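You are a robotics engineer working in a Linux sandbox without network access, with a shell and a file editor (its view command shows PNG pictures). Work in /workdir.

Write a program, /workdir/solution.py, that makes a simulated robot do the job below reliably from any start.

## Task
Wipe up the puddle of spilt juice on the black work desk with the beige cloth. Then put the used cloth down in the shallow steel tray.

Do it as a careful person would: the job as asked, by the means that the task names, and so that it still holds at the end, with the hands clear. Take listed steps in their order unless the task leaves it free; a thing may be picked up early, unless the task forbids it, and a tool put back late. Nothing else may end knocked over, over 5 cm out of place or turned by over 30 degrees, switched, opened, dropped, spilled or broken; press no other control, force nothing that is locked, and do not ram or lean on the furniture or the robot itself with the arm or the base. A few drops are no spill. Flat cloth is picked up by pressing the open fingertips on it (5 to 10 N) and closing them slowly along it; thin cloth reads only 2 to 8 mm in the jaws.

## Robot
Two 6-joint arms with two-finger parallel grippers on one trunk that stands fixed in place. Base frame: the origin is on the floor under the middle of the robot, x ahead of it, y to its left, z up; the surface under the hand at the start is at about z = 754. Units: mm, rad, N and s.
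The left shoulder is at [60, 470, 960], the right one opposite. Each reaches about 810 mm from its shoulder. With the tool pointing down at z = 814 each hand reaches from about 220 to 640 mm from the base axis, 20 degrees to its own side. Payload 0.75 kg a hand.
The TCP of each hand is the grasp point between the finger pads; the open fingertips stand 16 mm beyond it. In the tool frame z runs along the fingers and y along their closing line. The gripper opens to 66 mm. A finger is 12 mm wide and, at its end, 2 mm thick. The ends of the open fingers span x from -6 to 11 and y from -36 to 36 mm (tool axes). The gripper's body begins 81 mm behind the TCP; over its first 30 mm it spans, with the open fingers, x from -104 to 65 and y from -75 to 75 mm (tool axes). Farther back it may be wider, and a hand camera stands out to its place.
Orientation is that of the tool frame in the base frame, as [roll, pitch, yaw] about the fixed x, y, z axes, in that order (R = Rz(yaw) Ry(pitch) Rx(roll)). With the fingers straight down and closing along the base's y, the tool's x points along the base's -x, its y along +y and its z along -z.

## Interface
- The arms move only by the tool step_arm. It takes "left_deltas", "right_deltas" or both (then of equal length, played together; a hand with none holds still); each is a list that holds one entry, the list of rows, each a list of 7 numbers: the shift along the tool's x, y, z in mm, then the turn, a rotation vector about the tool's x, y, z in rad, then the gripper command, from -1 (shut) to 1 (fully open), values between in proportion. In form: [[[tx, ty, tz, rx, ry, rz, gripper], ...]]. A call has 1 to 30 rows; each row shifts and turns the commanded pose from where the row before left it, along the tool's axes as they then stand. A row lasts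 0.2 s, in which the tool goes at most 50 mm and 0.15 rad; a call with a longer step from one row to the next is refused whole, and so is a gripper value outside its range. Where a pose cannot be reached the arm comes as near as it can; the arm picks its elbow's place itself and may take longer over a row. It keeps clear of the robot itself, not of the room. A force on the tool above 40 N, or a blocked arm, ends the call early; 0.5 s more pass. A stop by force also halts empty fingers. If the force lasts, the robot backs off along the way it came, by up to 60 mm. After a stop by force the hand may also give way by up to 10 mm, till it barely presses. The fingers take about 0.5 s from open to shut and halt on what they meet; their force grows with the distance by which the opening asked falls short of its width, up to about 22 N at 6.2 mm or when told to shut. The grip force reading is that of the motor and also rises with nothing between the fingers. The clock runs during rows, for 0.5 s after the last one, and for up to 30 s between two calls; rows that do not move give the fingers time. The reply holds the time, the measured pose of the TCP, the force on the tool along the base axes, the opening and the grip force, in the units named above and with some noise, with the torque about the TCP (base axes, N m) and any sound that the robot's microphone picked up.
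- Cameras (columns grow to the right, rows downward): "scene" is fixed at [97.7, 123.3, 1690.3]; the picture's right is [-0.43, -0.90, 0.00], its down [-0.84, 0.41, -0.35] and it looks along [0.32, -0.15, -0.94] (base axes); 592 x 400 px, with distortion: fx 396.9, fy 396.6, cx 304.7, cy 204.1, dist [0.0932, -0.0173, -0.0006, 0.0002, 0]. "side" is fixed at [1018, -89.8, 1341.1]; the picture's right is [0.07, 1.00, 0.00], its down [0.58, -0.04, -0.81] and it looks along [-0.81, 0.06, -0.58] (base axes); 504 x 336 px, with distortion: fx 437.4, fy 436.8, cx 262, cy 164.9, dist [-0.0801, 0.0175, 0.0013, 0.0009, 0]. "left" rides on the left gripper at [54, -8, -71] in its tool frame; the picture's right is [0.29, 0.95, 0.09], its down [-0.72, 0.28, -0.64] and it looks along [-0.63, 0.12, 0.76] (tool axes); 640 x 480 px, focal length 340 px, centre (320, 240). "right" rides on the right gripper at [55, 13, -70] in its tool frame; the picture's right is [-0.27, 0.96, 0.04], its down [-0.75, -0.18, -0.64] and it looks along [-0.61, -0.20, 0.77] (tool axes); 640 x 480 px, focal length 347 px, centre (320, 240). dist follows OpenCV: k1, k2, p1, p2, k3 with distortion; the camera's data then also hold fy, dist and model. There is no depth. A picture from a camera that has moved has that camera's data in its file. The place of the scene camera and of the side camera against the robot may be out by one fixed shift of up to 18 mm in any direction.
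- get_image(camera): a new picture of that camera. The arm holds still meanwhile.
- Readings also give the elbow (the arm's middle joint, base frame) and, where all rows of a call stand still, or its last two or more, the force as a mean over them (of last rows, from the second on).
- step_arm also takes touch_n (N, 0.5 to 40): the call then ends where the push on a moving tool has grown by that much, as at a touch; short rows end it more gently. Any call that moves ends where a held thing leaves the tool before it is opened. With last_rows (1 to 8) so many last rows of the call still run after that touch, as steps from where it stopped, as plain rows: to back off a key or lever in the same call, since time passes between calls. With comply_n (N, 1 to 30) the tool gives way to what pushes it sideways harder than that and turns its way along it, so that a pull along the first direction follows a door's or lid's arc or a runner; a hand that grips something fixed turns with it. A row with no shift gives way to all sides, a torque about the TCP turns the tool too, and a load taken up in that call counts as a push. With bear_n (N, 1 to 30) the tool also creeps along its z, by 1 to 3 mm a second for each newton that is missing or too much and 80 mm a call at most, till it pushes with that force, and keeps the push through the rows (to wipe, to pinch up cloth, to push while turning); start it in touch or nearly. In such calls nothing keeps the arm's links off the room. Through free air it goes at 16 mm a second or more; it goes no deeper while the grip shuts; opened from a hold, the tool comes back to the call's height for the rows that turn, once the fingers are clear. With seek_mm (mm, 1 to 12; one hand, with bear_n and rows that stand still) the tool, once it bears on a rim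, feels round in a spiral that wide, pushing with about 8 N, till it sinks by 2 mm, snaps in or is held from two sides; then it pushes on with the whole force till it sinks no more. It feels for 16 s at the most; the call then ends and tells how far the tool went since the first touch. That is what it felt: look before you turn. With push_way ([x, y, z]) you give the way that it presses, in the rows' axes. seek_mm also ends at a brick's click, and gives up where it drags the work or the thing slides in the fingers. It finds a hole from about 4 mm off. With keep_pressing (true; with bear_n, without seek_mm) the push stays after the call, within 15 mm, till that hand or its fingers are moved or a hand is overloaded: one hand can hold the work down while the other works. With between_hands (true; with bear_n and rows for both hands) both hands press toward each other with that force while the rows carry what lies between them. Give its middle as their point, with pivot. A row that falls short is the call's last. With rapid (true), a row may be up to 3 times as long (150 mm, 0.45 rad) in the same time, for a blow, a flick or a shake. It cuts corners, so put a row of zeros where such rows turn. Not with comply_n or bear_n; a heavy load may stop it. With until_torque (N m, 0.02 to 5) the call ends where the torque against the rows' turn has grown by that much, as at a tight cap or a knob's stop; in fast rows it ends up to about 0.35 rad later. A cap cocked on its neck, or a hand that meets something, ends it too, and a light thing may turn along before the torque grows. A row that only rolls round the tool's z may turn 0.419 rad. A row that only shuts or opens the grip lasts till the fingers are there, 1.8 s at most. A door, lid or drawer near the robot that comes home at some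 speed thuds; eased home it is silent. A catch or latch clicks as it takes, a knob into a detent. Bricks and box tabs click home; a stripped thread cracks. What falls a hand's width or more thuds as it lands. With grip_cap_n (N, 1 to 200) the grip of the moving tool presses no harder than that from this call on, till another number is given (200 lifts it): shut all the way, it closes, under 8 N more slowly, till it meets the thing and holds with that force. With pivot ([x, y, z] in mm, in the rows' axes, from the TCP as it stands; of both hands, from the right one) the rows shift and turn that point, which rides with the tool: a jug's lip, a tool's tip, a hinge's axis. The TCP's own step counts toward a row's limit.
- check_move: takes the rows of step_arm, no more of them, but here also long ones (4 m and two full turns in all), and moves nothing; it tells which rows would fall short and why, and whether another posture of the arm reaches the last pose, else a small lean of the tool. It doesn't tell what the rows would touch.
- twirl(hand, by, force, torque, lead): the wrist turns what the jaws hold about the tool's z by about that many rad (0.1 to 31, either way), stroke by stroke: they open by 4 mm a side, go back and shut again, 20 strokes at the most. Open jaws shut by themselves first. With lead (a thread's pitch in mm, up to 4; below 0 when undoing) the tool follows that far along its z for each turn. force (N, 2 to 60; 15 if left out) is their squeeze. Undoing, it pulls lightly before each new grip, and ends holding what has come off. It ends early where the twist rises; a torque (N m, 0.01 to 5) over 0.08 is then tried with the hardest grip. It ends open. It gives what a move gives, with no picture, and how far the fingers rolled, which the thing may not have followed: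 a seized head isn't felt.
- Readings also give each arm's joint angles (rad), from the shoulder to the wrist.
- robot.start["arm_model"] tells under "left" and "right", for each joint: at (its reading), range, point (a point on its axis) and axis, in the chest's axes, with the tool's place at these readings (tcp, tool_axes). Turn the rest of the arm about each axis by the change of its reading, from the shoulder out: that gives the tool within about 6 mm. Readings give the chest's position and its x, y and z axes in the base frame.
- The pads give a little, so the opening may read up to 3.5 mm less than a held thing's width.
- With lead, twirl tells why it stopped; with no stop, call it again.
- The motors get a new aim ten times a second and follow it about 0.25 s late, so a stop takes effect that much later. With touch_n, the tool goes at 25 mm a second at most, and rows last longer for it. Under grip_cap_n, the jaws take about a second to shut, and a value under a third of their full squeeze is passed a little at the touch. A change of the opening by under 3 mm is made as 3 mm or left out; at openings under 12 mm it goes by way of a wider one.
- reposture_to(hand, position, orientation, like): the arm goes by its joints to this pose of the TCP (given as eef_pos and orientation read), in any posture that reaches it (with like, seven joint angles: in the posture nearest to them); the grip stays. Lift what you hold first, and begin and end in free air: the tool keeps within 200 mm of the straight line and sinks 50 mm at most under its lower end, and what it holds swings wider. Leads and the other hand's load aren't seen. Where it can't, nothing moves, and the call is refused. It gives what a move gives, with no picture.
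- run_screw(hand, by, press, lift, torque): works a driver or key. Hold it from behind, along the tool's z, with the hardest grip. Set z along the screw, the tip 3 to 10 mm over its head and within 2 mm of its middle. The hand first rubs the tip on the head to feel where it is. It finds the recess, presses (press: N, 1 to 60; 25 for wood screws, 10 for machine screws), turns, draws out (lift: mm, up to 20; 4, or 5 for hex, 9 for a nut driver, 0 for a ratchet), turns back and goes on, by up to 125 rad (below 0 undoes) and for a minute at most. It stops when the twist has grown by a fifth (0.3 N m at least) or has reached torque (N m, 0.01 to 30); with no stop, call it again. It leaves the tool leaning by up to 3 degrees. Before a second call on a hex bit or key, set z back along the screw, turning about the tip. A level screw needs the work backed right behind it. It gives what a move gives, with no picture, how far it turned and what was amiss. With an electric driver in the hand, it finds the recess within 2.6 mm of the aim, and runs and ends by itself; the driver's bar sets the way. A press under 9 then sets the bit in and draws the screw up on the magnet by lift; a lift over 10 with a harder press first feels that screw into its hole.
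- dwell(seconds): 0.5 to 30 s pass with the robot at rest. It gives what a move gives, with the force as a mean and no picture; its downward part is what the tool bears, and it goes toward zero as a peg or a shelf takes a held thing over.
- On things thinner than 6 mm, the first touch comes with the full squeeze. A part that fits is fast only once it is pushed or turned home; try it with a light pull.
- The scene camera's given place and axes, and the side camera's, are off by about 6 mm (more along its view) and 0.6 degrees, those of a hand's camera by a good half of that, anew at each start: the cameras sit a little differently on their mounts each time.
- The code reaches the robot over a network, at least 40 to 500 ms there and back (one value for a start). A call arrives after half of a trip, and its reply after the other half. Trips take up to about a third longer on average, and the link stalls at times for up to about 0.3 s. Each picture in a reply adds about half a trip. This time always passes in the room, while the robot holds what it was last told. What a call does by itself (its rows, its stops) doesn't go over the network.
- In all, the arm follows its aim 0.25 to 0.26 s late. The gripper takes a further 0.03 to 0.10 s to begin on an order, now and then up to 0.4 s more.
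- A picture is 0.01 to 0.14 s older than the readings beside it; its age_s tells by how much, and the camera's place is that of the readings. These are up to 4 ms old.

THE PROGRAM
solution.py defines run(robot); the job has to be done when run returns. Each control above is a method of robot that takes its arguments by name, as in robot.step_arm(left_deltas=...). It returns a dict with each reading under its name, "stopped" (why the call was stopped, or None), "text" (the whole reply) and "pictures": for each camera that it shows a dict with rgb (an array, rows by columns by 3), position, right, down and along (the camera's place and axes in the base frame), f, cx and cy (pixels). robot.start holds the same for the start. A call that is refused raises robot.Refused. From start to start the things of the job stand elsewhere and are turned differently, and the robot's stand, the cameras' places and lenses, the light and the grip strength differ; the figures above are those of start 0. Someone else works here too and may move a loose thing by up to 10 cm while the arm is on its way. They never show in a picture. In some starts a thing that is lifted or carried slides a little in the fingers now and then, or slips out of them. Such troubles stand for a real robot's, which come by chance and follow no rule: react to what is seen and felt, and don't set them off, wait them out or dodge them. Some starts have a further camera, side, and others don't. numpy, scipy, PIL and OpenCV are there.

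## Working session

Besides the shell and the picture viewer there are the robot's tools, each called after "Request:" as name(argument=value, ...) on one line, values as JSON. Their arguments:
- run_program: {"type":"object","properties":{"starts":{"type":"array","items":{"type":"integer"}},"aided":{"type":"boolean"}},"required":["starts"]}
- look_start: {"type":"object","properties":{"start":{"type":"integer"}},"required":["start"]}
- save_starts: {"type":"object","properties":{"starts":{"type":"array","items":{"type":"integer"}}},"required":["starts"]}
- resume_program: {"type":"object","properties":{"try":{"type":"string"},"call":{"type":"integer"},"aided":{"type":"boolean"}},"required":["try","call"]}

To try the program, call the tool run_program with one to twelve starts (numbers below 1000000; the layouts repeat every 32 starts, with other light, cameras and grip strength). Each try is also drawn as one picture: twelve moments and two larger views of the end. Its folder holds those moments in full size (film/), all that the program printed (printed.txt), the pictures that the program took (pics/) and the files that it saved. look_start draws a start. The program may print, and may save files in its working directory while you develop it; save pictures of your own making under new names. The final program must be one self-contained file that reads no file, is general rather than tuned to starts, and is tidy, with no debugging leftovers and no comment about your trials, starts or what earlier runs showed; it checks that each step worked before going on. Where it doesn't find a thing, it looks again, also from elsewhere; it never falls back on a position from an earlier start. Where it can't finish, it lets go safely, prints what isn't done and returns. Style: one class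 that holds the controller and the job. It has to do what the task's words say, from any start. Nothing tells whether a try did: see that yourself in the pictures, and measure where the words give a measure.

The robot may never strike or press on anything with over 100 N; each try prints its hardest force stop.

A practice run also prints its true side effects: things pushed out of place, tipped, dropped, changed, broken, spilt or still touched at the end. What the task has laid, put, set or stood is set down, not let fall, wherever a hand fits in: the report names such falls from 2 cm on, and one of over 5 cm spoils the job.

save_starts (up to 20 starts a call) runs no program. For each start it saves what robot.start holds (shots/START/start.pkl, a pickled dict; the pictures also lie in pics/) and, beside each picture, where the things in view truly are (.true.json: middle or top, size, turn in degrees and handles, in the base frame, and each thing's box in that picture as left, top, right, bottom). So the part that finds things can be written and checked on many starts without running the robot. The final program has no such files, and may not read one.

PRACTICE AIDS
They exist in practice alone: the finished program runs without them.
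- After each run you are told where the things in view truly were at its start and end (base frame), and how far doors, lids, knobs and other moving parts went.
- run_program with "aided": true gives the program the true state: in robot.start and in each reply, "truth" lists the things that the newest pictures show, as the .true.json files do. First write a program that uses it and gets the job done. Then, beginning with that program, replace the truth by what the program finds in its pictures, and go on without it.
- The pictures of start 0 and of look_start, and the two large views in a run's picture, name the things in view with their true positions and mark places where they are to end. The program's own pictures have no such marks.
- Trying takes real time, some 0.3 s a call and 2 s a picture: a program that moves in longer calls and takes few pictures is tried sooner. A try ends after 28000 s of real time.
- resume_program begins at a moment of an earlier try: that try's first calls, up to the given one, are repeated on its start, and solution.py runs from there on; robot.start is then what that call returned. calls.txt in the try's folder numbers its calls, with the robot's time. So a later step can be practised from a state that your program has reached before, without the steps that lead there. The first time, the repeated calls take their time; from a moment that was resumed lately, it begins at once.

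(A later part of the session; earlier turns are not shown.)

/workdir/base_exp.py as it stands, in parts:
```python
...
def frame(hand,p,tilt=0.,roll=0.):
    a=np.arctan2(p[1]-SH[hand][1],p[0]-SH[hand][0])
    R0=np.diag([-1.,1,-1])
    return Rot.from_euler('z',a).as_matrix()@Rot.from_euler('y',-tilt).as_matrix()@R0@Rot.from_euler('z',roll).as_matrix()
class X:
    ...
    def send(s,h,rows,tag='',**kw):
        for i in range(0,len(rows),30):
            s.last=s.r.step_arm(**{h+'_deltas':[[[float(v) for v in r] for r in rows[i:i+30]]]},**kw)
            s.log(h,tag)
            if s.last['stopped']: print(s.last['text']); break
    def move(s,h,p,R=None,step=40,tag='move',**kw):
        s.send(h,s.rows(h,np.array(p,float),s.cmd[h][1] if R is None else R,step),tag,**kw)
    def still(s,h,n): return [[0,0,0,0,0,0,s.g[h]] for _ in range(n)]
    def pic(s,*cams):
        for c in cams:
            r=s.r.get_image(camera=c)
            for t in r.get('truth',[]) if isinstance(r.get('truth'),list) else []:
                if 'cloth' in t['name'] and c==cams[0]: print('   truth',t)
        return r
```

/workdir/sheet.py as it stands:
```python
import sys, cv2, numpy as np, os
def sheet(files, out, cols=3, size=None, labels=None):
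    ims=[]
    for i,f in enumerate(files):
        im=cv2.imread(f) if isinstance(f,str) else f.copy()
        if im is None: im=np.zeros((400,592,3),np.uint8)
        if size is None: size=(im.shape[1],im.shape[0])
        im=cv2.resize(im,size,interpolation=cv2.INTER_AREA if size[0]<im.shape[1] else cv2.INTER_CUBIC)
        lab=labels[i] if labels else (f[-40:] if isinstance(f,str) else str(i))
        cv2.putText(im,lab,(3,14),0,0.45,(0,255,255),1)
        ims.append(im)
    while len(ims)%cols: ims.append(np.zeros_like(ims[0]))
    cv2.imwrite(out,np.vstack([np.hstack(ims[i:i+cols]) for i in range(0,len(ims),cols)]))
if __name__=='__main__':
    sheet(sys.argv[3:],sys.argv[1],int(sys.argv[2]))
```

```bash
cd /workdir; P=runs/004_start0/pics; ls $P | grep png | tr '\n' ' '; grep -av truth runs/004_start0/printed.txt | cut -c1-190; python3 sheet.py view/a.png 4 $(ls $P/*.png | grep -v 000_ | tail -12)
```

```text
059_scene.png 063_side.png 065_side.png 067_side.png 070_side.png 072_side.png 074_side.png 077_side.png 078_right.png 080_side.png 083_side.png 084_right.png 085_scene.png 087_side.png 088_right.png 089_scene.png move t=58.2 right pos=[ 332.2 -220.3  894.9] err=[ 2.2  2.7 20.9] rerr=[ 0.4 -1.   1. ] F=[1.1, 1.9, 6.4] T=[-0.31, 0.23, 0.17] w=10.0 gf=19.9 q=[0.745, 0.162, 0.0, 1.939, -0.007, 1.025, 0.7
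move t=60.5 right pos=[ 333.1 -220.6  854.6] err=[ 3.1  2.4 20.6] rerr=[ 0.4 -0.9  0.8] F=[2.7, 2.9, 6.4] T=[-0.34, 0.25, 0.17] w=10.0 gf=20.5 q=[0.744, 0.239, 0.0, 1.988, -0.007, 0.899, 0.7
move t=62.4 right pos=[ 333.5 -220.6  834.6] err=[ 3.5  2.4 20.6] rerr=[ 0.4 -1.   0.8] F=[2.0, 2.6, 6.3] T=[-0.36, 0.22, 0.15] w=10.0 gf=20.3 q=[0.742, 0.283, 0.0, 2.005, -0.007, 0.838, 0.7
move t=64.1 right pos=[ 334.  -220.1  820. ] err=[ 4.   2.9 21. ] rerr=[ 0.4 -0.9  0.8] F=[2.1, 4.1, 6.7] T=[-0.34, 0.24, 0.18] w=10.0 gf=20.6 q=[0.742, 0.318, 0.0, 2.014, -0.007, 0.794, 0.7
move t=65.8 right pos=[ 334.1 -219.9  809.6] err=[ 4.1  3.1 20.6] rerr=[ 0.4 -0.9  0.8] F=[2.3, 3.3, 6.1] T=[-0.31, 0.28, 0.14] w=10.0 gf=20.5 q=[0.742, 0.342, 0.0, 2.019, -0.007, 0.763, 0.7
move t=67.6 right pos=[ 334.4 -219.9  800.2] err=[ 4.4  3.1 21.2] rerr=[ 0.4 -1.   0.8] F=[2.7, 3.4, 7.5] T=[-0.32, 0.28, 0.19] w=10.0 gf=21.0 q=[0.742, 0.367, 0.0, 2.023, -0.007, 0.735, 0.7
move t=69.3 right pos=[ 334.8 -219.5  789.5] err=[ 4.8  3.5 20.5] rerr=[ 0.5 -1.   0.8] F=[3.5, 2.7, 6.9] T=[-0.35, 0.27, 0.17] w=10.0 gf=20.5 q=[0.742, 0.393, 0.0, 2.026, -0.007, 0.705, 0.7
move t=72.5 right pos=[ 332.6 -155.6  787. ] err=[ 2.6 -2.6 18. ] rerr=[ 0.1 -0.6  0.4] F=[-9.5, -12.5, 2.9] T=[0.33, -0.26, 0.09] w=10.0 gf=20.2 q=[0.859, 0.504, 0.0, 1.827, -0.007, 0.801, 
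move t=75.4 right pos=[334.1 -76.2 786. ] err=[ 4.1 -3.2 17. ] rerr=[ 0.  -0.5  0.5] F=[-9.7, -16.4, 2.6] T=[0.37, -0.2, 0.06] w=10.0 gf=20.5 q=[0.965, 0.67, 0.0, 1.511, -0.009, 0.955, 0.967
move t=79.5 right pos=[330.8 -76.6 899.5] err=[ 0.8 -3.6 -4.5] rerr=[-2.   0.8  0.5] F=[-0.7, -2.3, -9.3] T=[0.32, -0.22, 0.11] w=10.0 gf=20.4 q=[0.97, 0.515, 0.0, 1.37, -0.009, 1.293, 0.969
```

View /workdir/view/a.png

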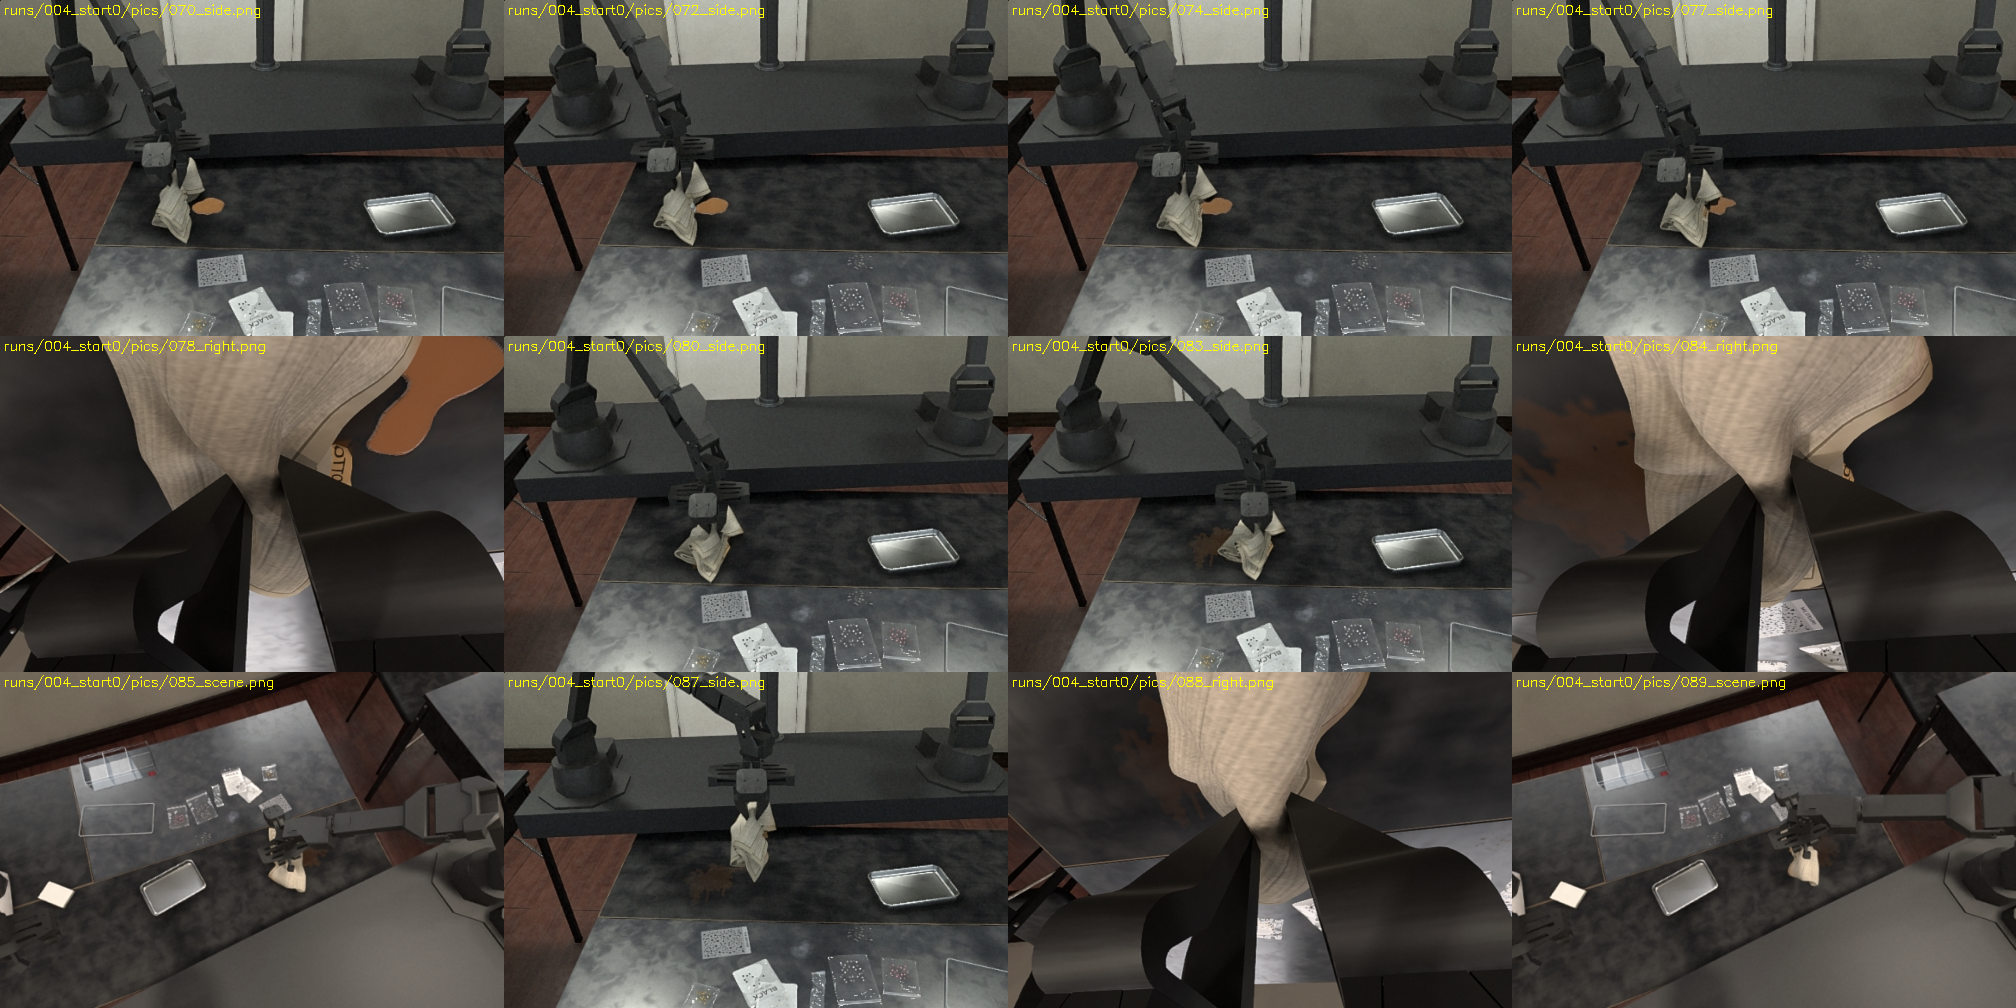

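```bash
cd /workdir && tail -30 runs/004_start0/calls.txt | tr '\n' ';'; cat base_exp.py > solution.py; cat >> solution.py <<'E'
def run(robot):
    h='right'
    robot.start.update(robot.step_arm(right_deltas=[[[0,0,0,0,0,0,-1]]*1]))
    x=X(robot); x.g[h]=-1.
    p=np.array([330.,-153,754])
    R=frame(h,p,0,0.87-0.0)
    x.cmd[h]=(p+[0,80,154],R)
    def inspect():
        x.move(h,[*x.cmd[h][0][:2],900],step=25)
        x.move(h,[330,-400,900],step=30)
        x.pic('scene','side')
    inspect()
    for z,n in ((27,2),(10,2),(-5,2)):
        x.move(h,p+[0,-70,130],step=30)
        x.move(h,p+[0,-70,z],step=15)
        for i in range(n):
            x.move(h,p+[0,70*(-1)**i,z],step=12)
        x.pic('side')
        inspect()
E
```

```text
47 51.8 s step_arm;48 52.1 s get_image;49 52.6 s get_image;50 53.1 s get_image;51 55.1 s step_arm;52 58.2 s step_arm;53 58.5 s get_image;54 60.5 s step_arm;55 60.8 s get_image;56 62.4 s step_arm;57 62.7 s get_image;58 64.1 s step_arm;59 64.5 s get_image;60 65.8 s step_arm;61 66.2 s get_image;62 67.6 s step_arm;63 67.9 s get_image;64 69.3 s step_arm;65 69.6 s get_image;66 70.1 s get_image;67 72.5 s step_arm;68 72.8 s get_image;69 75.4 s step_arm;70 75.8 s get_image;71 76.2 s get_image;72 76.8 s get_image;73 79.5 s step_arm;74 79.9 s get_image;75 80.4 s get_image;76 80.9 s get_image;
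```

Request:
resume_program(try="runs/004_start0", call=76, aided=true)

```text
start 0: the program ran to its end; ended at 137 s after 32 calls; force stops 0; side effects: cloth is still touched; picture: runs/005_start0/film.png
truly, at the start (base frame, mm): beige cloth middle [529.0, -280.0, 759.0], its own corners [[623.0, -208.0, 762.0], [615.0, -222.0, 765.0], [611.0, -246.0, 768.0], [620.0, -207.0, 758.0]], 26% lying open; steel tool tray top [398.0, 236.0, 757.0], turned 96.0 degrees; steel tool tray middle [398.0, 236.0, 763.0], turned 96.0 degrees; nail sticker sheet middle [502.0, -133.0, 754.0], its own corners [[475.0, -177.0, 754.0], [537.0, -171.0, 754.0], [530.0, -90.0, 754.0], [468.0, -95.0, 754.0]], 100% lying open; pink bead pouch middle [603.0, 146.0, 757.0]; silver stud pouch middle [601.0, 71.0, 757.0]; gold stud pouch middle [620.0, -171.0, 757.0]; empty film wrapper middle [616.0, 10.0, 756.0], its own corners [[580.0, 28.0, 758.0], [577.0, 6.0, 754.0], [651.0, -8.0, 759.0], [655.0, 14.0, 754.0]], 87% lying open; black bead pouch middle [597.0, -80.0, 761.0]; pearl bead pouch middle [642.0, -57.0, 757.0]; clear box lid middle [664.0, 309.0, 760.0], turned -113.0 degrees
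truly, at the end (base frame, mm): beige cloth middle [327.0, -396.0, 878.0], its own corners [[416.0, -392.0, 823.0], [415.0, -378.0, 854.0], [410.0, -401.0, 880.0], [406.0, -388.0, 829.0]], 13% lying open; steel tool tray top [398.0, 236.0, 757.0], turned 96.0 degrees; practice tile middle [519.0, 524.0, 759.0], turned 42.0 degrees; steel tool tray middle [398.0, 236.0, 763.0], turned 96.0 degrees; nail sticker sheet middle [502.0, -133.0, 754.0], its own corners [[475.0, -177.0, 754.0], [537.0, -171.0, 754.0], [530.0, -90.0, 754.0], [468.0, -95.0, 754.0]], 100% lying open; gold stud pouch middle [620.0, -171.0, 757.0]; nail lamp middle [578.0, 725.0, 798.0], turned -96.0 degrees; black bead pouch middle [597.0, -80.0, 761.0]; clear box lid middle [664.0, 309.0, 760.0], turned -113.0 degrees
2, -0.24, 0.03] w=10.0 gf=20.2 q=[0.744, 0.161, 0.0, 1.925, -0.003, 1.08, 0.742] stop=None
move t=118.6 right pos=[ 331.3 -396.9  906.7] err=[1.3 3.1 6.7] rerr=[0.  0.6 0.7] F=[13.3, 4.1, -0.5] T=[-0.15, 0.41, 0.11] w=10.0 gf=20.4 q=[0.262, -0.105, 0.0, 2.231, 0.003, 1.026, 0.253] stop=None
   truth {'name': 'beige cloth', 'centre': [325.0, -397.0, 876.0], 'corners': [[411.0, -379.0, 850.0], [250.0, -360.0, 904.0], [230.0, -392.0, 868.0], [402.0, -422.0, 875.0]], 'top_z': 918.0, 'own_corners': [[407.0, -397.0, 816.0], [411.0, -379.0, 850.0], [407.0, -401.0, 876.0], [400.0, -392.0, 824.0]], 'lies_open': 0.13}
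move t=121.7 right pos=[ 329.9 -225.7  895. ] err=[-0.1 -2.7 11. ] rerr=[ 0.2 -0.5  0.2] F=[-10.8, -11.0, -2.1] T=[0.35, -0.29, 0.04] w=10.0 gf=20.3 q=[0.737, 0.152, 0.0, 1.953, -0.002, 1.028, 0.737] stop=None
move t=124.3 right pos=[ 339.7 -216.1  778.3] err=[ 9.7  6.9 29.3] rerr=[ 1.5 -2.   0.4] F=[-1.6, -0.9, 28.7] T=[-0.41, 0.53, 0.02] w=10.0 gf=20.6 q=[0.738, 0.424, 0.0, 2.025, -0.003, 0.649, 0.738] stop=None
move t=127.5 right pos=[343.1 -81.8 778.2] err=[13.1  1.2 29.2] rerr=[ 1.4 -1.9 -0. ] F=[-7.4, -18.3, 20.8] T=[0.29, -0.11, 0.01] w=10.0 gf=20.5 q=[0.946, 0.67, 0.0, 1.546, -0.016, 0.887, 0.96] stop=None
move t=130.8 right pos=[ 341.5 -203.2  778.2] err=[11.5 19.8 29.2] rerr=[ 2.7 -2.9  0.7] F=[7.9, 17.2, 21.2] T=[-0.25, 0.35, 0.04] w=10.0 gf=20.2 q=[0.757, 0.436, 0.0, 2.005, 0.002, 0.632, 0.747] stop=None
   truth {'name': 'beige cloth', 'centre': [338.0, -205.0, 770.0], 'corners': [[451.0, -171.0, 755.0], [279.0, -158.0, 794.0], [246.0, -196.0, 761.0], [385.0, -275.0, 771.0]], 'top_z': 800.0, 'own_corners': [[451.0, -171.0, 755.0], [432.0, -178.0, 767.0], [420.0, -207.0, 780.0], [416.0, -171.0, 755.0]], 'lies_open': 0.16}
move t=133.5 right pos=[ 328.3 -224.7  899. ] err=[-1.7 -1.7 -1. ] rerr=[-1.1  0.9  0.4] F=[-1.3, -1.5, -10.6] T=[0.33, -0.23, -0.02] w=10.0 gf=19.7 q=[0.742, 0.162, 0.0, 1.925, -0.003, 1.08, 0.742] stop=None
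move t=135.5 right pos=[ 332.1 -396.7  907.5] err=[2.1 3.3 7.5] rerr=[0.  0.6 0.6] F=[14.1, 4.5, -0.5] T=[-0.17, 0.33, 0.07] w=10.0 gf=20.8 q=[0.26, -0.103, 0.0, 2.225, 0.003, 1.03, 0.253] stop=None
   truth {'name': 'beige cloth', 'centre': [327.0, -396.0, 878.0], 'corners': [[414.0, -379.0, 854.0], [252.0, -358.0, 907.0], [231.0, -390.0, 870.0], [404.0, -422.0, 877.0]], 'top_z': 919.0, 'own_corners': [[414.0, -395.0, 822.0], [414.0, -379.0, 854.0], [410.0, -401.0, 880.0], [406.0, -389.0, 828.0]], 'lies_open': 0.13}
```

```bash
cd /workdir; P=runs/005_start0/pics; grep -av truth runs/005_start0/printed.txt | cut -c1-130; python3 - <<'E'
import cv2,glob,numpy as np
from sheet import sheet
P='runs/005_start0/pics'
sc=sorted(glob.glob(P+'/*scene.png')); sd=sorted(glob.glob(P+'/*side.png'))
print(sc,sd)
ims=[cv2.convertScaleAbs(cv2.imread(f)[160:260,290:440],alpha=2.5) for f in sc[-4:]]+[cv2.convertScaleAbs(cv2.imread(f)[150:260,125:290],alpha=2.5) for f in sd[-7::2]]+[cv2.imread(f)[150:260,105:270] for f in sd[-6::2]]
sheet(ims,'view/a.png',4,(450,300))
E
```

```text
move t=83.1 right pos=[332.5 -74.7 899.6] err=[ 2.5 -1.7 -0.4] rerr=[-1.3  0.3  0.5] F=[11.9, 17.2, 0.6] T=[-0.35, 0.2, 0.1] w=10.
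move t=86.1 right pos=[ 331.2 -397.2  907.5] err=[1.2 2.8 7.5] rerr=[-0.   0.6  0.6] F=[14.0, 4.7, -1.7] T=[-0.19, 0.38, 0.12] w=1
move t=89.1 right pos=[ 329.8 -226.5  896. ] err=[-0.2 -3.5 12. ] rerr=[ 0.2 -0.5  0.4] F=[-10.1, -10.6, -2.8] T=[0.31, -0.27, 0.0
move t=91.4 right pos=[ 335.3 -220.1  797.9] err=[ 5.3  2.9 16.9] rerr=[ 0.5 -0.9  0.5] F=[3.2, 3.3, 6.8] T=[-0.24, 0.32, 0.06] w=
move t=94.6 right pos=[332.3 -84.8 793.5] err=[ 2.3 -1.8 12.5] rerr=[-0.  -0.5  0.5] F=[-9.3, -15.1, 2.0] T=[0.37, -0.19, 0.07] w=
move t=97.8 right pos=[ 330.3 -222.   785.2] err=[0.3 1.  4.2] rerr=[-0.8  0.4  0.6] F=[11.4, 11.9, -6.0] T=[-0.26, 0.25, 0.1] w=1
move t=100.2 right pos=[ 328.3 -225.1  898.3] err=[-1.7 -2.1 -1.7] rerr=[-1.2  0.8  0.6] F=[-0.7, -1.0, -10.7] T=[0.2, -0.33, 0.11
move t=102.2 right pos=[ 331.9 -396.5  907.4] err=[1.9 3.5 7.4] rerr=[0.  0.6 0.6] F=[13.4, 3.6, 0.1] T=[-0.19, 0.36, 0.14] w=10.0
move t=105.2 right pos=[ 329.7 -225.9  895.3] err=[-0.3 -2.9 11.3] rerr=[ 0.2 -0.5  0.4] F=[-10.1, -10.8, -2.7] T=[0.32, -0.3, 0.0
move t=107.6 right pos=[ 335.9 -219.3  782.6] err=[ 5.9  3.7 18.6] rerr=[ 0.7 -1.   0.4] F=[3.2, 2.2, 9.6] T=[-0.25, 0.37, 0.03] w
move t=110.9 right pos=[335.  -84.3 780.2] err=[ 5.  -1.3 16.2] rerr=[ 0.3 -0.8  0.2] F=[-8.7, -16.2, 8.3] T=[0.37, -0.15, 0.01] w
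move t=114.1 right pos=[ 335.  -214.3  779.3] err=[ 5.   8.7 15.3] rerr=[ 0.8 -1.1  0.7] F=[8.7, 13.9, 6.3] T=[-0.27, 0.3, 0.1] w=
move t=116.6 right pos=[ 327.9 -225.   899.3] err=[-2.1 -2.  -0.7] rerr=[-1.1  0.9  0.4] F=[-0.9, -0.8, -10.4] T=[0.32, -0.24, 0.0
move t=118.6 right pos=[ 331.3 -396.9  906.7] err=[1.3 3.1 6.7] rerr=[0.  0.6 0.7] F=[13.3, 4.1, -0.5] T=[-0.15, 0.41, 0.11] w=10.
move t=121.7 right pos=[ 329.9 -225.7  895. ] err=[-0.1 -2.7 11. ] rerr=[ 0.2 -0.5  0.2] F=[-10.8, -11.0, -2.1] T=[0.35, -0.29, 0.
move t=124.3 right pos=[ 339.7 -216.1  778.3] err=[ 9.7  6.9 29.3] rerr=[ 1.5 -2.   0.4] F=[-1.6, -0.9, 28.7] T=[-0.41, 0.53, 0.02
move t=127.5 right pos=[343.1 -81.8 778.2] err=[13.1  1.2 29.2] rerr=[ 1.4 -1.9 -0. ] F=[-7.4, -18.3, 20.8] T=[0.29, -0.11, 0.01] 
move t=130.8 right pos=[ 341.5 -203.2  778.2] err=[11.5 19.8 29.2] rerr=[ 2.7 -2.9  0.7] F=[7.9, 17.2, 21.2] T=[-0.25, 0.35, 0.04]
move t=133.5 right pos=[ 328.3 -224.7  899. ] err=[-1.7 -1.7 -1. ] rerr=[-1.1  0.9  0.4] F=[-1.3, -1.5, -10.6] T=[0.33, -0.23, -0.
move t=135.5 right pos=[ 332.1 -396.7  907.5] err=[2.1 3.3 7.5] rerr=[0.  0.6 0.6] F=[14.1, 4.5, -0.5] T=[-0.17, 0.33, 0.07] w=10.
['runs/005_start0/pics/091_scene.png', 'runs/005_start0/pics/096_scene.png', 'runs/005_start0/pics/107_scene.png', 'runs/005_start0/pics/118_scene.png', 'runs/005_start0/pics/129_scene.png'] ['runs/005_start0/pics/097_side.png', 'runs/005_start0/pics/103_side.png', 'runs/005_start0/pics/108_side.png', 'runs/005_start0/pics/114_side.png', 'runs/005_start0/pics/119_side.png', 'runs/005_start0/pics/125_side.png', 'runs/005_start0/pics/130_side.png']
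```

View /workdir/view/a.png

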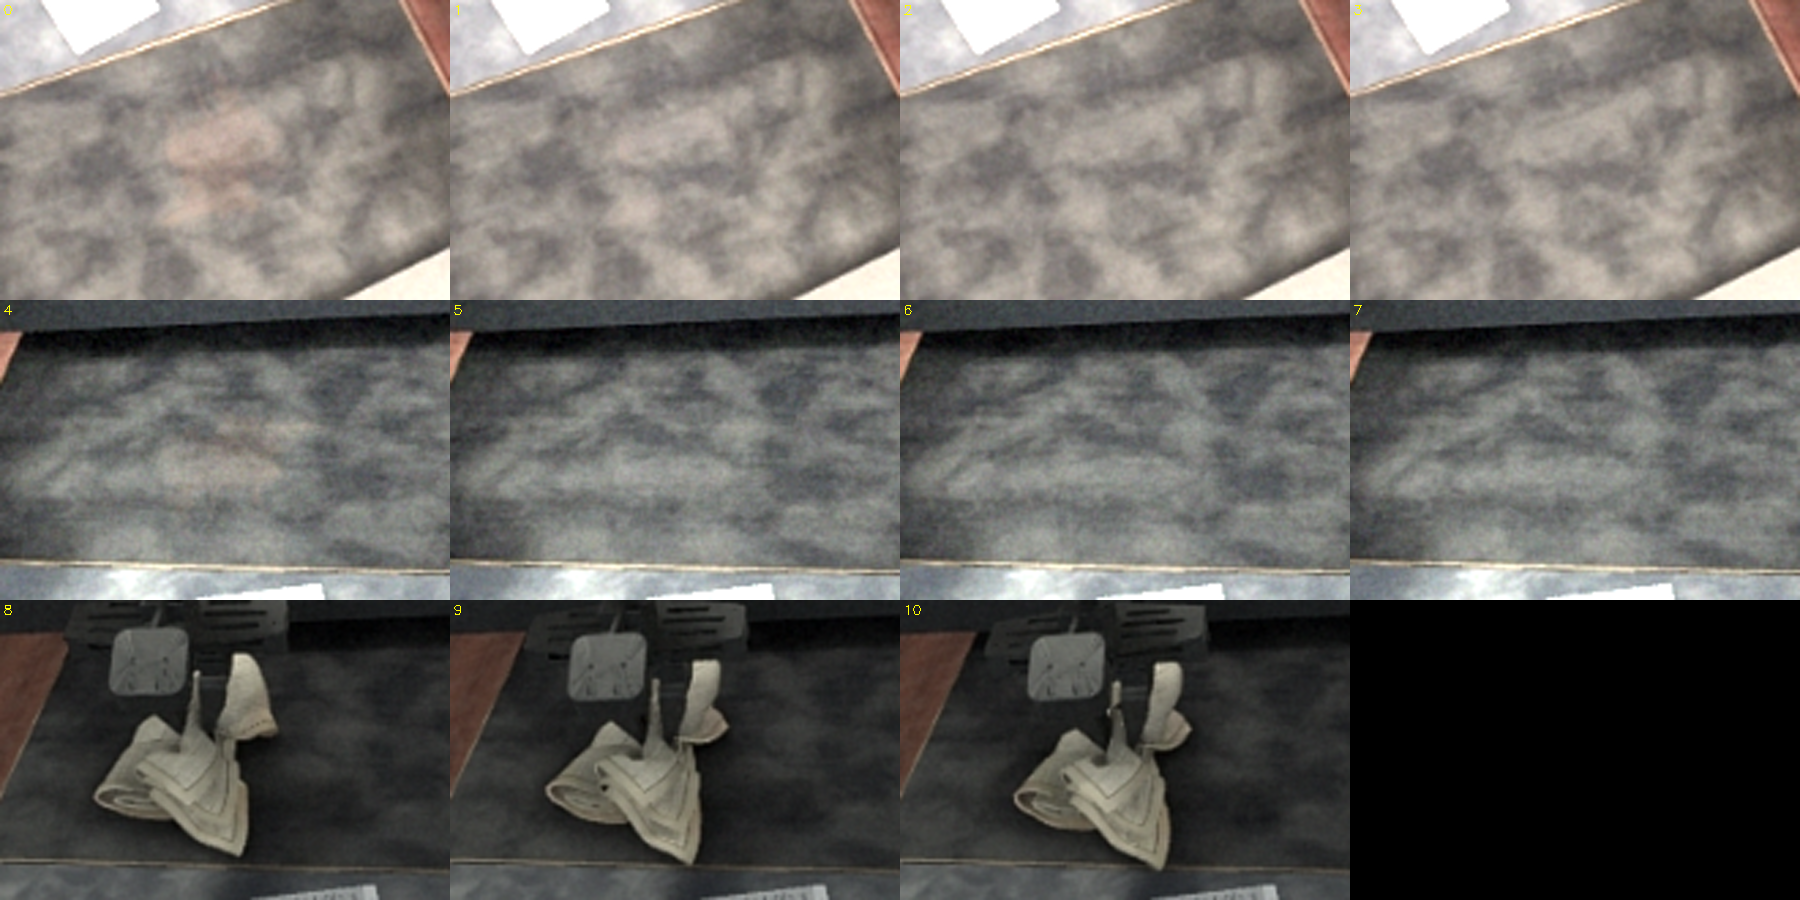

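```bash
cd /workdir && ls -l --time-style=full-iso runs/005_start0/pics/*.png runs/005_start0/*.* solution.py | awk '{print $7,$9}'; cat base_exp.py > solution.py; cat >> solution.py <<'E'
def yawed(yaw): return Rot.from_euler('z',yaw).as_matrix()@np.diag([-1.,1,-1])
def run(robot):
    x=X(robot); h='right'
    c=np.array([558.,-273,752])
    x.move('left',[330,470,1000],frame('left',[330,470]))
    R=yawed(np.radians(-3))
    x.move(h,c+[0,0,120],R)
    x.move(h,c+[0,0,40],R,step=15)
    for z in (30,20,15,10,5):
        x.move(h,c+[0,0,z],R,step=5)
    rows=[[0,0,0,0,0,0,g] for g in np.linspace(1,-1,9)[1:]]; x.g[h]=-1.
    x.send(h,rows+x.still(h,1),'close')
    x.pic('side')
    x.move(h,c+[0,0,150],R,step=15)
    x.pic('side','right')
    t=np.array([262.,-15,752])
    x.move(h,t+[0,0,150],yawed(np.radians(87)),step=30)
    x.pic('side','right','scene')
    for z in (90,70,55):
        x.move(h,t+[0,0,z],step=8)
        x.pic('side')
    rows=[[0,0,0,0,0,0,g] for g in np.linspace(-0.6,0.2,5)]; x.g[h]=0.2
    x.send(h,rows,'open')
    x.pic('side','right')
    x.move(h,t+[0,0,150],step=10)
    x.pic('side','right')
    x.move(h,[330,-400,950],yawed(0))
    x.pic('side','scene')
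E
```

```text
00:00:00.000000000 runs/005_start0/calls.txt
00:00:00.000000000 runs/005_start0/film.png
00:00:00.000000000 runs/005_start0/pics/091_scene.png
00:00:00.000000000 runs/005_start0/pics/096_scene.png
00:00:00.000000000 runs/005_start0/pics/097_side.png
00:00:00.000000000 runs/005_start0/pics/103_side.png
00:00:00.000000000 runs/005_start0/pics/107_scene.png
00:00:00.000000000 runs/005_start0/pics/108_side.png
00:00:00.000000000 runs/005_start0/pics/114_side.png
00:00:00.000000000 runs/005_start0/pics/118_scene.png
00:00:00.000000000 runs/005_start0/pics/119_side.png
00:00:00.000000000 runs/005_start0/pics/125_side.png
00:00:00.000000000 runs/005_start0/pics/129_scene.png
00:00:00.000000000 runs/005_start0/pics/130_side.png
01:07:39.796055697 runs/005_start0/printed.txt
00:52:05.636812157 runs/005_start0/solution.py
00:51:55.108734819 solution.py
```

Request:
run_program(starts=[1], aided=true)

```text
start 1: the program ran to its end; ended at 42 s after 32 calls; force stops 0; side effects: cloth was laid on the spill, not wiped over it; picture: runs/006_start1/film.png
truly, at the start (base frame, mm): beige cloth middle [558.0, -273.0, 758.0], its own corners [[648.0, -196.0, 760.0], [641.0, -210.0, 763.0], [638.0, -235.0, 767.0], [645.0, -195.0, 756.0]], 26% lying open; steel tool tray top [262.0, -15.0, 755.0], turned 87.0 degrees; steel tool tray middle [262.0, -15.0, 761.0], turned 87.0 degrees; nail sticker sheet middle [523.0, -128.0, 753.0], its own corners [[499.0, -172.0, 752.0], [560.0, -164.0, 752.0], [548.0, -83.0, 752.0], [487.0, -91.0, 752.0]], 100% lying open; black bead pouch middle [615.0, -69.0, 759.0]; silver stud pouch middle [611.0, 81.0, 755.0]; empty film wrapper middle [629.0, 22.0, 754.0], its own corners [[592.0, 37.0,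 757.0], [591.0, 15.0, 752.0], [665.0, 6.0, 757.0], [668.0, 28.0, 753.0]], 87% lying open; pink bead pouch middle [609.0, 157.0, 755.0]; pearl bead pouch middle [658.0, -44.0, 755.0]; gold stud pouch middle [643.0, -159.0, 756.0]
truly, at the end (base frame, mm): beige cloth middle [257.0, -11.0, 780.0], its own corners [[221.0, 62.0, 758.0], [220.0, 52.0, 762.0], [206.0, 61.0, 786.0], [245.0, 50.0, 758.0]], 17% lying open; steel tool tray top [262.0, -15.0, 755.0], turned 87.0 degrees; practice tile middle [518.0, 572.0, 757.0], turned -9.0 degrees; nail sticker sheet middle [523.0, -128.0, 753.0], its own corners [[499.0, -172.0, 752.0], [560.0, -164.0, 752.0], [548.0, -83.0, 752.0], [487.0, -91.0, 752.0]], 100% lying open; nail lamp middle [552.0, 733.0, 797.0], turned -93.0 degrees; steel tool tray middle [262.0, -15.0, 761.0], turned 87.0 degrees; gold stud pouch middle [643.0, -159.0, 756.0]
r=[3.5 0.2 4. ] rerr=[-0.  -0.4 -0.7] F=[3.3, 3.4, 5.2] T=[-0.38, 0.19, -0.18] w=9.9 gf=24.4 q=[1.15, 0.66, 0.0, 1.377, -0.009, 1.103, -0.354] stop=None
   truth {'name': 'beige cloth', 'centre': [264.0, -10.0, 797.0], 'corners': [[297.0, -88.0, 801.0], [300.0, 68.0, 785.0], [221.0, 63.0, 758.0], [231.0, -94.0, 789.0]], 'top_z': 838.0, 'own_corners': [[221.0, 63.0, 758.0], [223.0, 55.0, 773.0], [224.0, 56.0, 809.0], [244.0, 51.0, 758.0]], 'lies_open': 0.11}
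move t=31.2 right pos=[265.6 -14.7 811.8] err=[3.6 0.3 4.8] rerr=[-0.  -0.4 -0.7] F=[1.5, 3.8, 5.3] T=[-0.39, 0.22, -0.18] w=9.9 gf=24.6 q=[1.15, 0.684, 0.0, 1.386, -0.009, 1.07, -0.354] stop=None
   truth {'name': 'beige cloth', 'centre': [264.0, -10.0, 786.0], 'corners': [[303.0, -90.0, 763.0], [305.0, 70.0, 781.0], [221.0, 63.0, 758.0], [221.0, -91.0, 780.0]], 'top_z': 824.0, 'own_corners': [[221.0, 63.0, 758.0], [221.0, 58.0, 767.0], [223.0, 56.0, 801.0], [245.0, 49.0, 758.0]], 'lies_open': 0.14}
open t=33.9 right pos=[265.5 -14.7 811.3] err=[3.5 0.3 4.3] rerr=[-0.  -0.4 -0.8] F=[-0.1, -1.1, 0.6] T=[0.02, 0.04, -0.03] w=39.8 gf=0.1 q=[1.15, 0.684, 0.0, 1.386, -0.009, 1.07, -0.353] stop=None
   truth {'name': 'beige cloth', 'centre': [260.0, -10.0, 782.0], 'corners': [[302.0, -92.0, 763.0], [304.0, 74.0, 775.0], [213.0, 60.0, 795.0], [213.0, -94.0, 772.0]], 'top_z': 817.0, 'own_corners': [[221.0, 63.0, 758.0], [221.0, 56.0, 765.0], [213.0, 60.0, 795.0], [245.0, 50.0, 758.0]], 'lies_open': 0.16}
move t=37.4 right pos=[263.2 -19.3 881.8] err=[  1.2  -4.3 -20.2] rerr=[-2.3  0.5 -0.1] F=[-0.5, -2.0, -9.4] T=[0.36, -0.15, -0.02] w=39.8 gf=0.0 q=[1.15, 0.595, 0.0, 1.293, -0.009, 1.295, -0.363] stop=None
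   truth {'name': 'beige cloth', 'centre': [257.0, -11.0, 780.0], 'corners': [[302.0, -92.0, 764.0], [303.0, 74.0, 776.0], [206.0, 61.0, 786.0], [213.0, -95.0, 772.0]], 'top_z': 810.0, 'own_corners': [[221.0, 62.0, 758.0], [220.0, 52.0, 762.0], [206.0, 61.0, 786.0], [245.0, 50.0, 758.0]], 'lies_open': 0.17}
move t=41.1 right pos=[ 332.  -396.7  948.4] err=[ 2.   3.3 -1.6] rerr=[0.3 0.3 0.7] F=[13.3, 3.8, -0.6] T=[0.0, -0.23, 0.06] w=39.8 gf=0.1 q=[0.26, -0.175, 0.0, 2.149, 0.005, 1.171, 0.244] stop=None
   truth {'name': 'beige cloth', 'centre': [257.0, -11.0, 780.0], 'corners': [[302.0, -92.0, 764.0], [303.0, 74.0, 776.0], [206.0, 61.0, 786.0], [213.0, -95.0, 772.0]], 'top_z': 810.0, 'own_corners': [[221.0, 62.0, 758.0], [220.0, 52.0, 762.0], [206.0, 61.0, 786.0], [245.0, 50.0, 758.0]], 'lies_open': 0.17}
```

```bash
cd /workdir; D=$(ls -d runs/* | tail -1); cut -c1-230 $D/printed.txt | sed 's/T=.*w=/w=/; s/q=.*//'; python3 sheet.py view/a.png 4 $(ls $D/pics/*.png | grep -v 000_ )
```

```text
move t=3.3 left pos=[328.4 468.7 990.8] err=[-1.6 -1.3 -9.2] rerr=[-1.3  1.  -0.4] F=[3.3, -1.0, -8.0] w=66.0 gf=0.1 
move t=5.6 right pos=[ 555.4 -271.2  872.1] err=[-2.6  1.8  0.1] rerr=[ 0.   0.2 -0. ] F=[-21.5, -7.8, -3.0] w=66.0 gf=0.1 
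move t=7.6 right pos=[ 560.7 -269.7  797.9] err=[2.7 3.3 5.9] rerr=[ 0.1 -0.2 -0. ] F=[5.1, 2.8, 5.8] w=66.0 gf=0.1 
move t=8.7 right pos=[ 560.4 -269.8  787.6] err=[2.4 3.2 5.6] rerr=[ 0.1 -0.1 -0. ] F=[3.4, 1.2, 4.8] w=66.0 gf=0.1 
move t=9.9 right pos=[ 559.6 -270.   776.9] err=[1.6 3.  4.9] rerr=[ 0.1 -0.2 -0. ] F=[0.8, 0.3, 5.2] w=66.0 gf=0.1 
move t=10.8 right pos=[ 560.6 -269.7  775.6] err=[2.6 3.3 8.6] rerr=[ 0.2 -0.4 -0. ] F=[2.9, 1.9, 7.4] w=66.0 gf=0.0 
move t=11.8 right pos=[ 562.  -269.3  774.6] err=[ 4.   3.7 12.6] rerr=[ 0.4 -0.8 -0. ] F=[1.1, 0.7, 11.7] w=66.0 gf=0.1 
move t=12.8 right pos=[ 563.  -268.9  774.3] err=[ 5.   4.1 17.3] rerr=[ 0.4 -1.1 -0. ] F=[-10.1, -3.0, 15.5] w=66.0 gf=0.1 
close t=17.1 right pos=[ 565.5 -267.9  774.3] err=[ 7.5  5.1 17.3] rerr=[ 0.8 -1.8 -0.1] F=[-3.3, -0.1, 15.2] w=10.6 gf=26.3 
   truth {'name': 'beige cloth', 'centre': [564.0, -269.0, 763.0], 'corners': [[635.0, -333.0, 761.0], [646.0, -204.0, 760.0], [488.0, -214.0, 764.0], [487.0, -324.0, 756.0]], 'top_z': 791.0, 'own_corners': [[646.0, -204.0, 760.0]
move t=20.2 right pos=[ 554.4 -272.   879.4] err=[ -3.6   1.  -22.6] rerr=[-0.8  2.2 -0.1] F=[-2.0, -0.1, -9.8] w=9.9 gf=24.9 
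   truth {'name': 'beige cloth', 'centre': [552.0, -272.0, 851.0], 'corners': [[634.0, -246.0, 806.0], [475.0, -227.0, 850.0], [471.0, -301.0, 834.0], [630.0, -297.0, 818.0]], 'top_z': 891.0, 'own_corners': [[634.0, -246.0, 797.0]
move t=24.4 right pos=[264.5 -18.2 902.2] err=[ 2.5 -3.2  0.2] rerr=[-0.4 -0.3 -1. ] F=[-8.6, -18.9, -2.7] w=9.9 gf=24.4 
   truth {'name': 'beige cloth', 'centre': [262.0, -14.0, 872.0], 'corners': [[296.0, -90.0, 860.0], [282.0, 66.0, 840.0], [221.0, 54.0, 834.0], [229.0, -97.0, 865.0]], 'top_z': 914.0, 'own_corners': [[223.0, 55.0, 817.0], [217.0,
move t=27.9 right pos=[266.  -14.4 845.7] err=[4.  0.6 3.7] rerr=[-0.  -0.4 -0.7] F=[1.9, 4.2, 6.1] w=9.9 gf=24.6 
   truth {'name': 'beige cloth', 'centre': [264.0, -11.0, 816.0], 'corners': [[298.0, -86.0, 803.0], [285.0, 69.0, 784.0], [223.0, 58.0, 777.0], [231.0, -93.0, 808.0]], 'top_z': 858.0, 'own_corners': [[225.0, 58.0, 761.0], [219.0,
move t=29.6 right pos=[265.5 -14.8 826. ] err=[3.5 0.2 4. ] rerr=[-0.  -0.4 -0.7] F=[3.3, 3.4, 5.2] w=9.9 gf=24.4 
   truth {'name': 'beige cloth', 'centre': [264.0, -10.0, 797.0], 'corners': [[297.0, -88.0, 801.0], [300.0, 68.0, 785.0], [221.0, 63.0, 758.0], [231.0, -94.0, 789.0]], 'top_z': 838.0, 'own_corners': [[221.0, 63.0, 758.0], [223.0,
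move t=31.2 right pos=[265.6 -14.7 811.8] err=[3.6 0.3 4.8] rerr=[-0.  -0.4 -0.7] F=[1.5, 3.8, 5.3] w=9.9 gf=24.6 
   truth {'name': 'beige cloth', 'centre': [264.0, -10.0, 786.0], 'corners': [[303.0, -90.0, 763.0], [305.0, 70.0, 781.0], [221.0, 63.0, 758.0], [221.0, -91.0, 780.0]], 'top_z': 824.0, 'own_corners': [[221.0, 63.0, 758.0], [221.0,
open t=33.9 right pos=[265.5 -14.7 811.3] err=[3.5 0.3 4.3] rerr=[-0.  -0.4 -0.8] F=[-0.1, -1.1, 0.6] w=39.8 gf=0.1 
   truth {'name': 'beige cloth', 'centre': [260.0, -10.0, 782.0], 'corners': [[302.0, -92.0, 763.0], [304.0, 74.0, 775.0], [213.0, 60.0, 795.0], [213.0, -94.0, 772.0]], 'top_z': 817.0, 'own_corners': [[221.0, 63.0, 758.0], [221.0,
move t=37.4 right pos=[263.2 -19.3 881.8] err=[  1.2  -4.3 -20.2] rerr=[-2.3  0.5 -0.1] F=[-0.5, -2.0, -9.4] w=39.8 gf=0.0 
   truth {'name': 'beige cloth', 'centre': [257.0, -11.0, 780.0], 'corners': [[302.0, -92.0, 764.0], [303.0, 74.0, 776.0], [206.0, 61.0, 786.0], [213.0, -95.0, 772.0]], 'top_z': 810.0, 'own_corners': [[221.0, 62.0, 758.0], [220.0,
move t=41.1 right pos=[ 332.  -396.7  948.4] err=[ 2.   3.3 -1.6] rerr=[0.3 0.3 0.7] F=[13.3, 3.8, -0.6] w=39.8 gf=0.1 
   truth {'name': 'beige cloth', 'centre': [257.0, -11.0, 780.0], 'corners': [[302.0, -92.0, 764.0], [303.0, 74.0, 776.0], [206.0, 61.0, 786.0], [213.0, -95.0, 772.0]], 'top_z': 810.0, 'own_corners': [[221.0, 62.0, 758.0], [220.0,
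```

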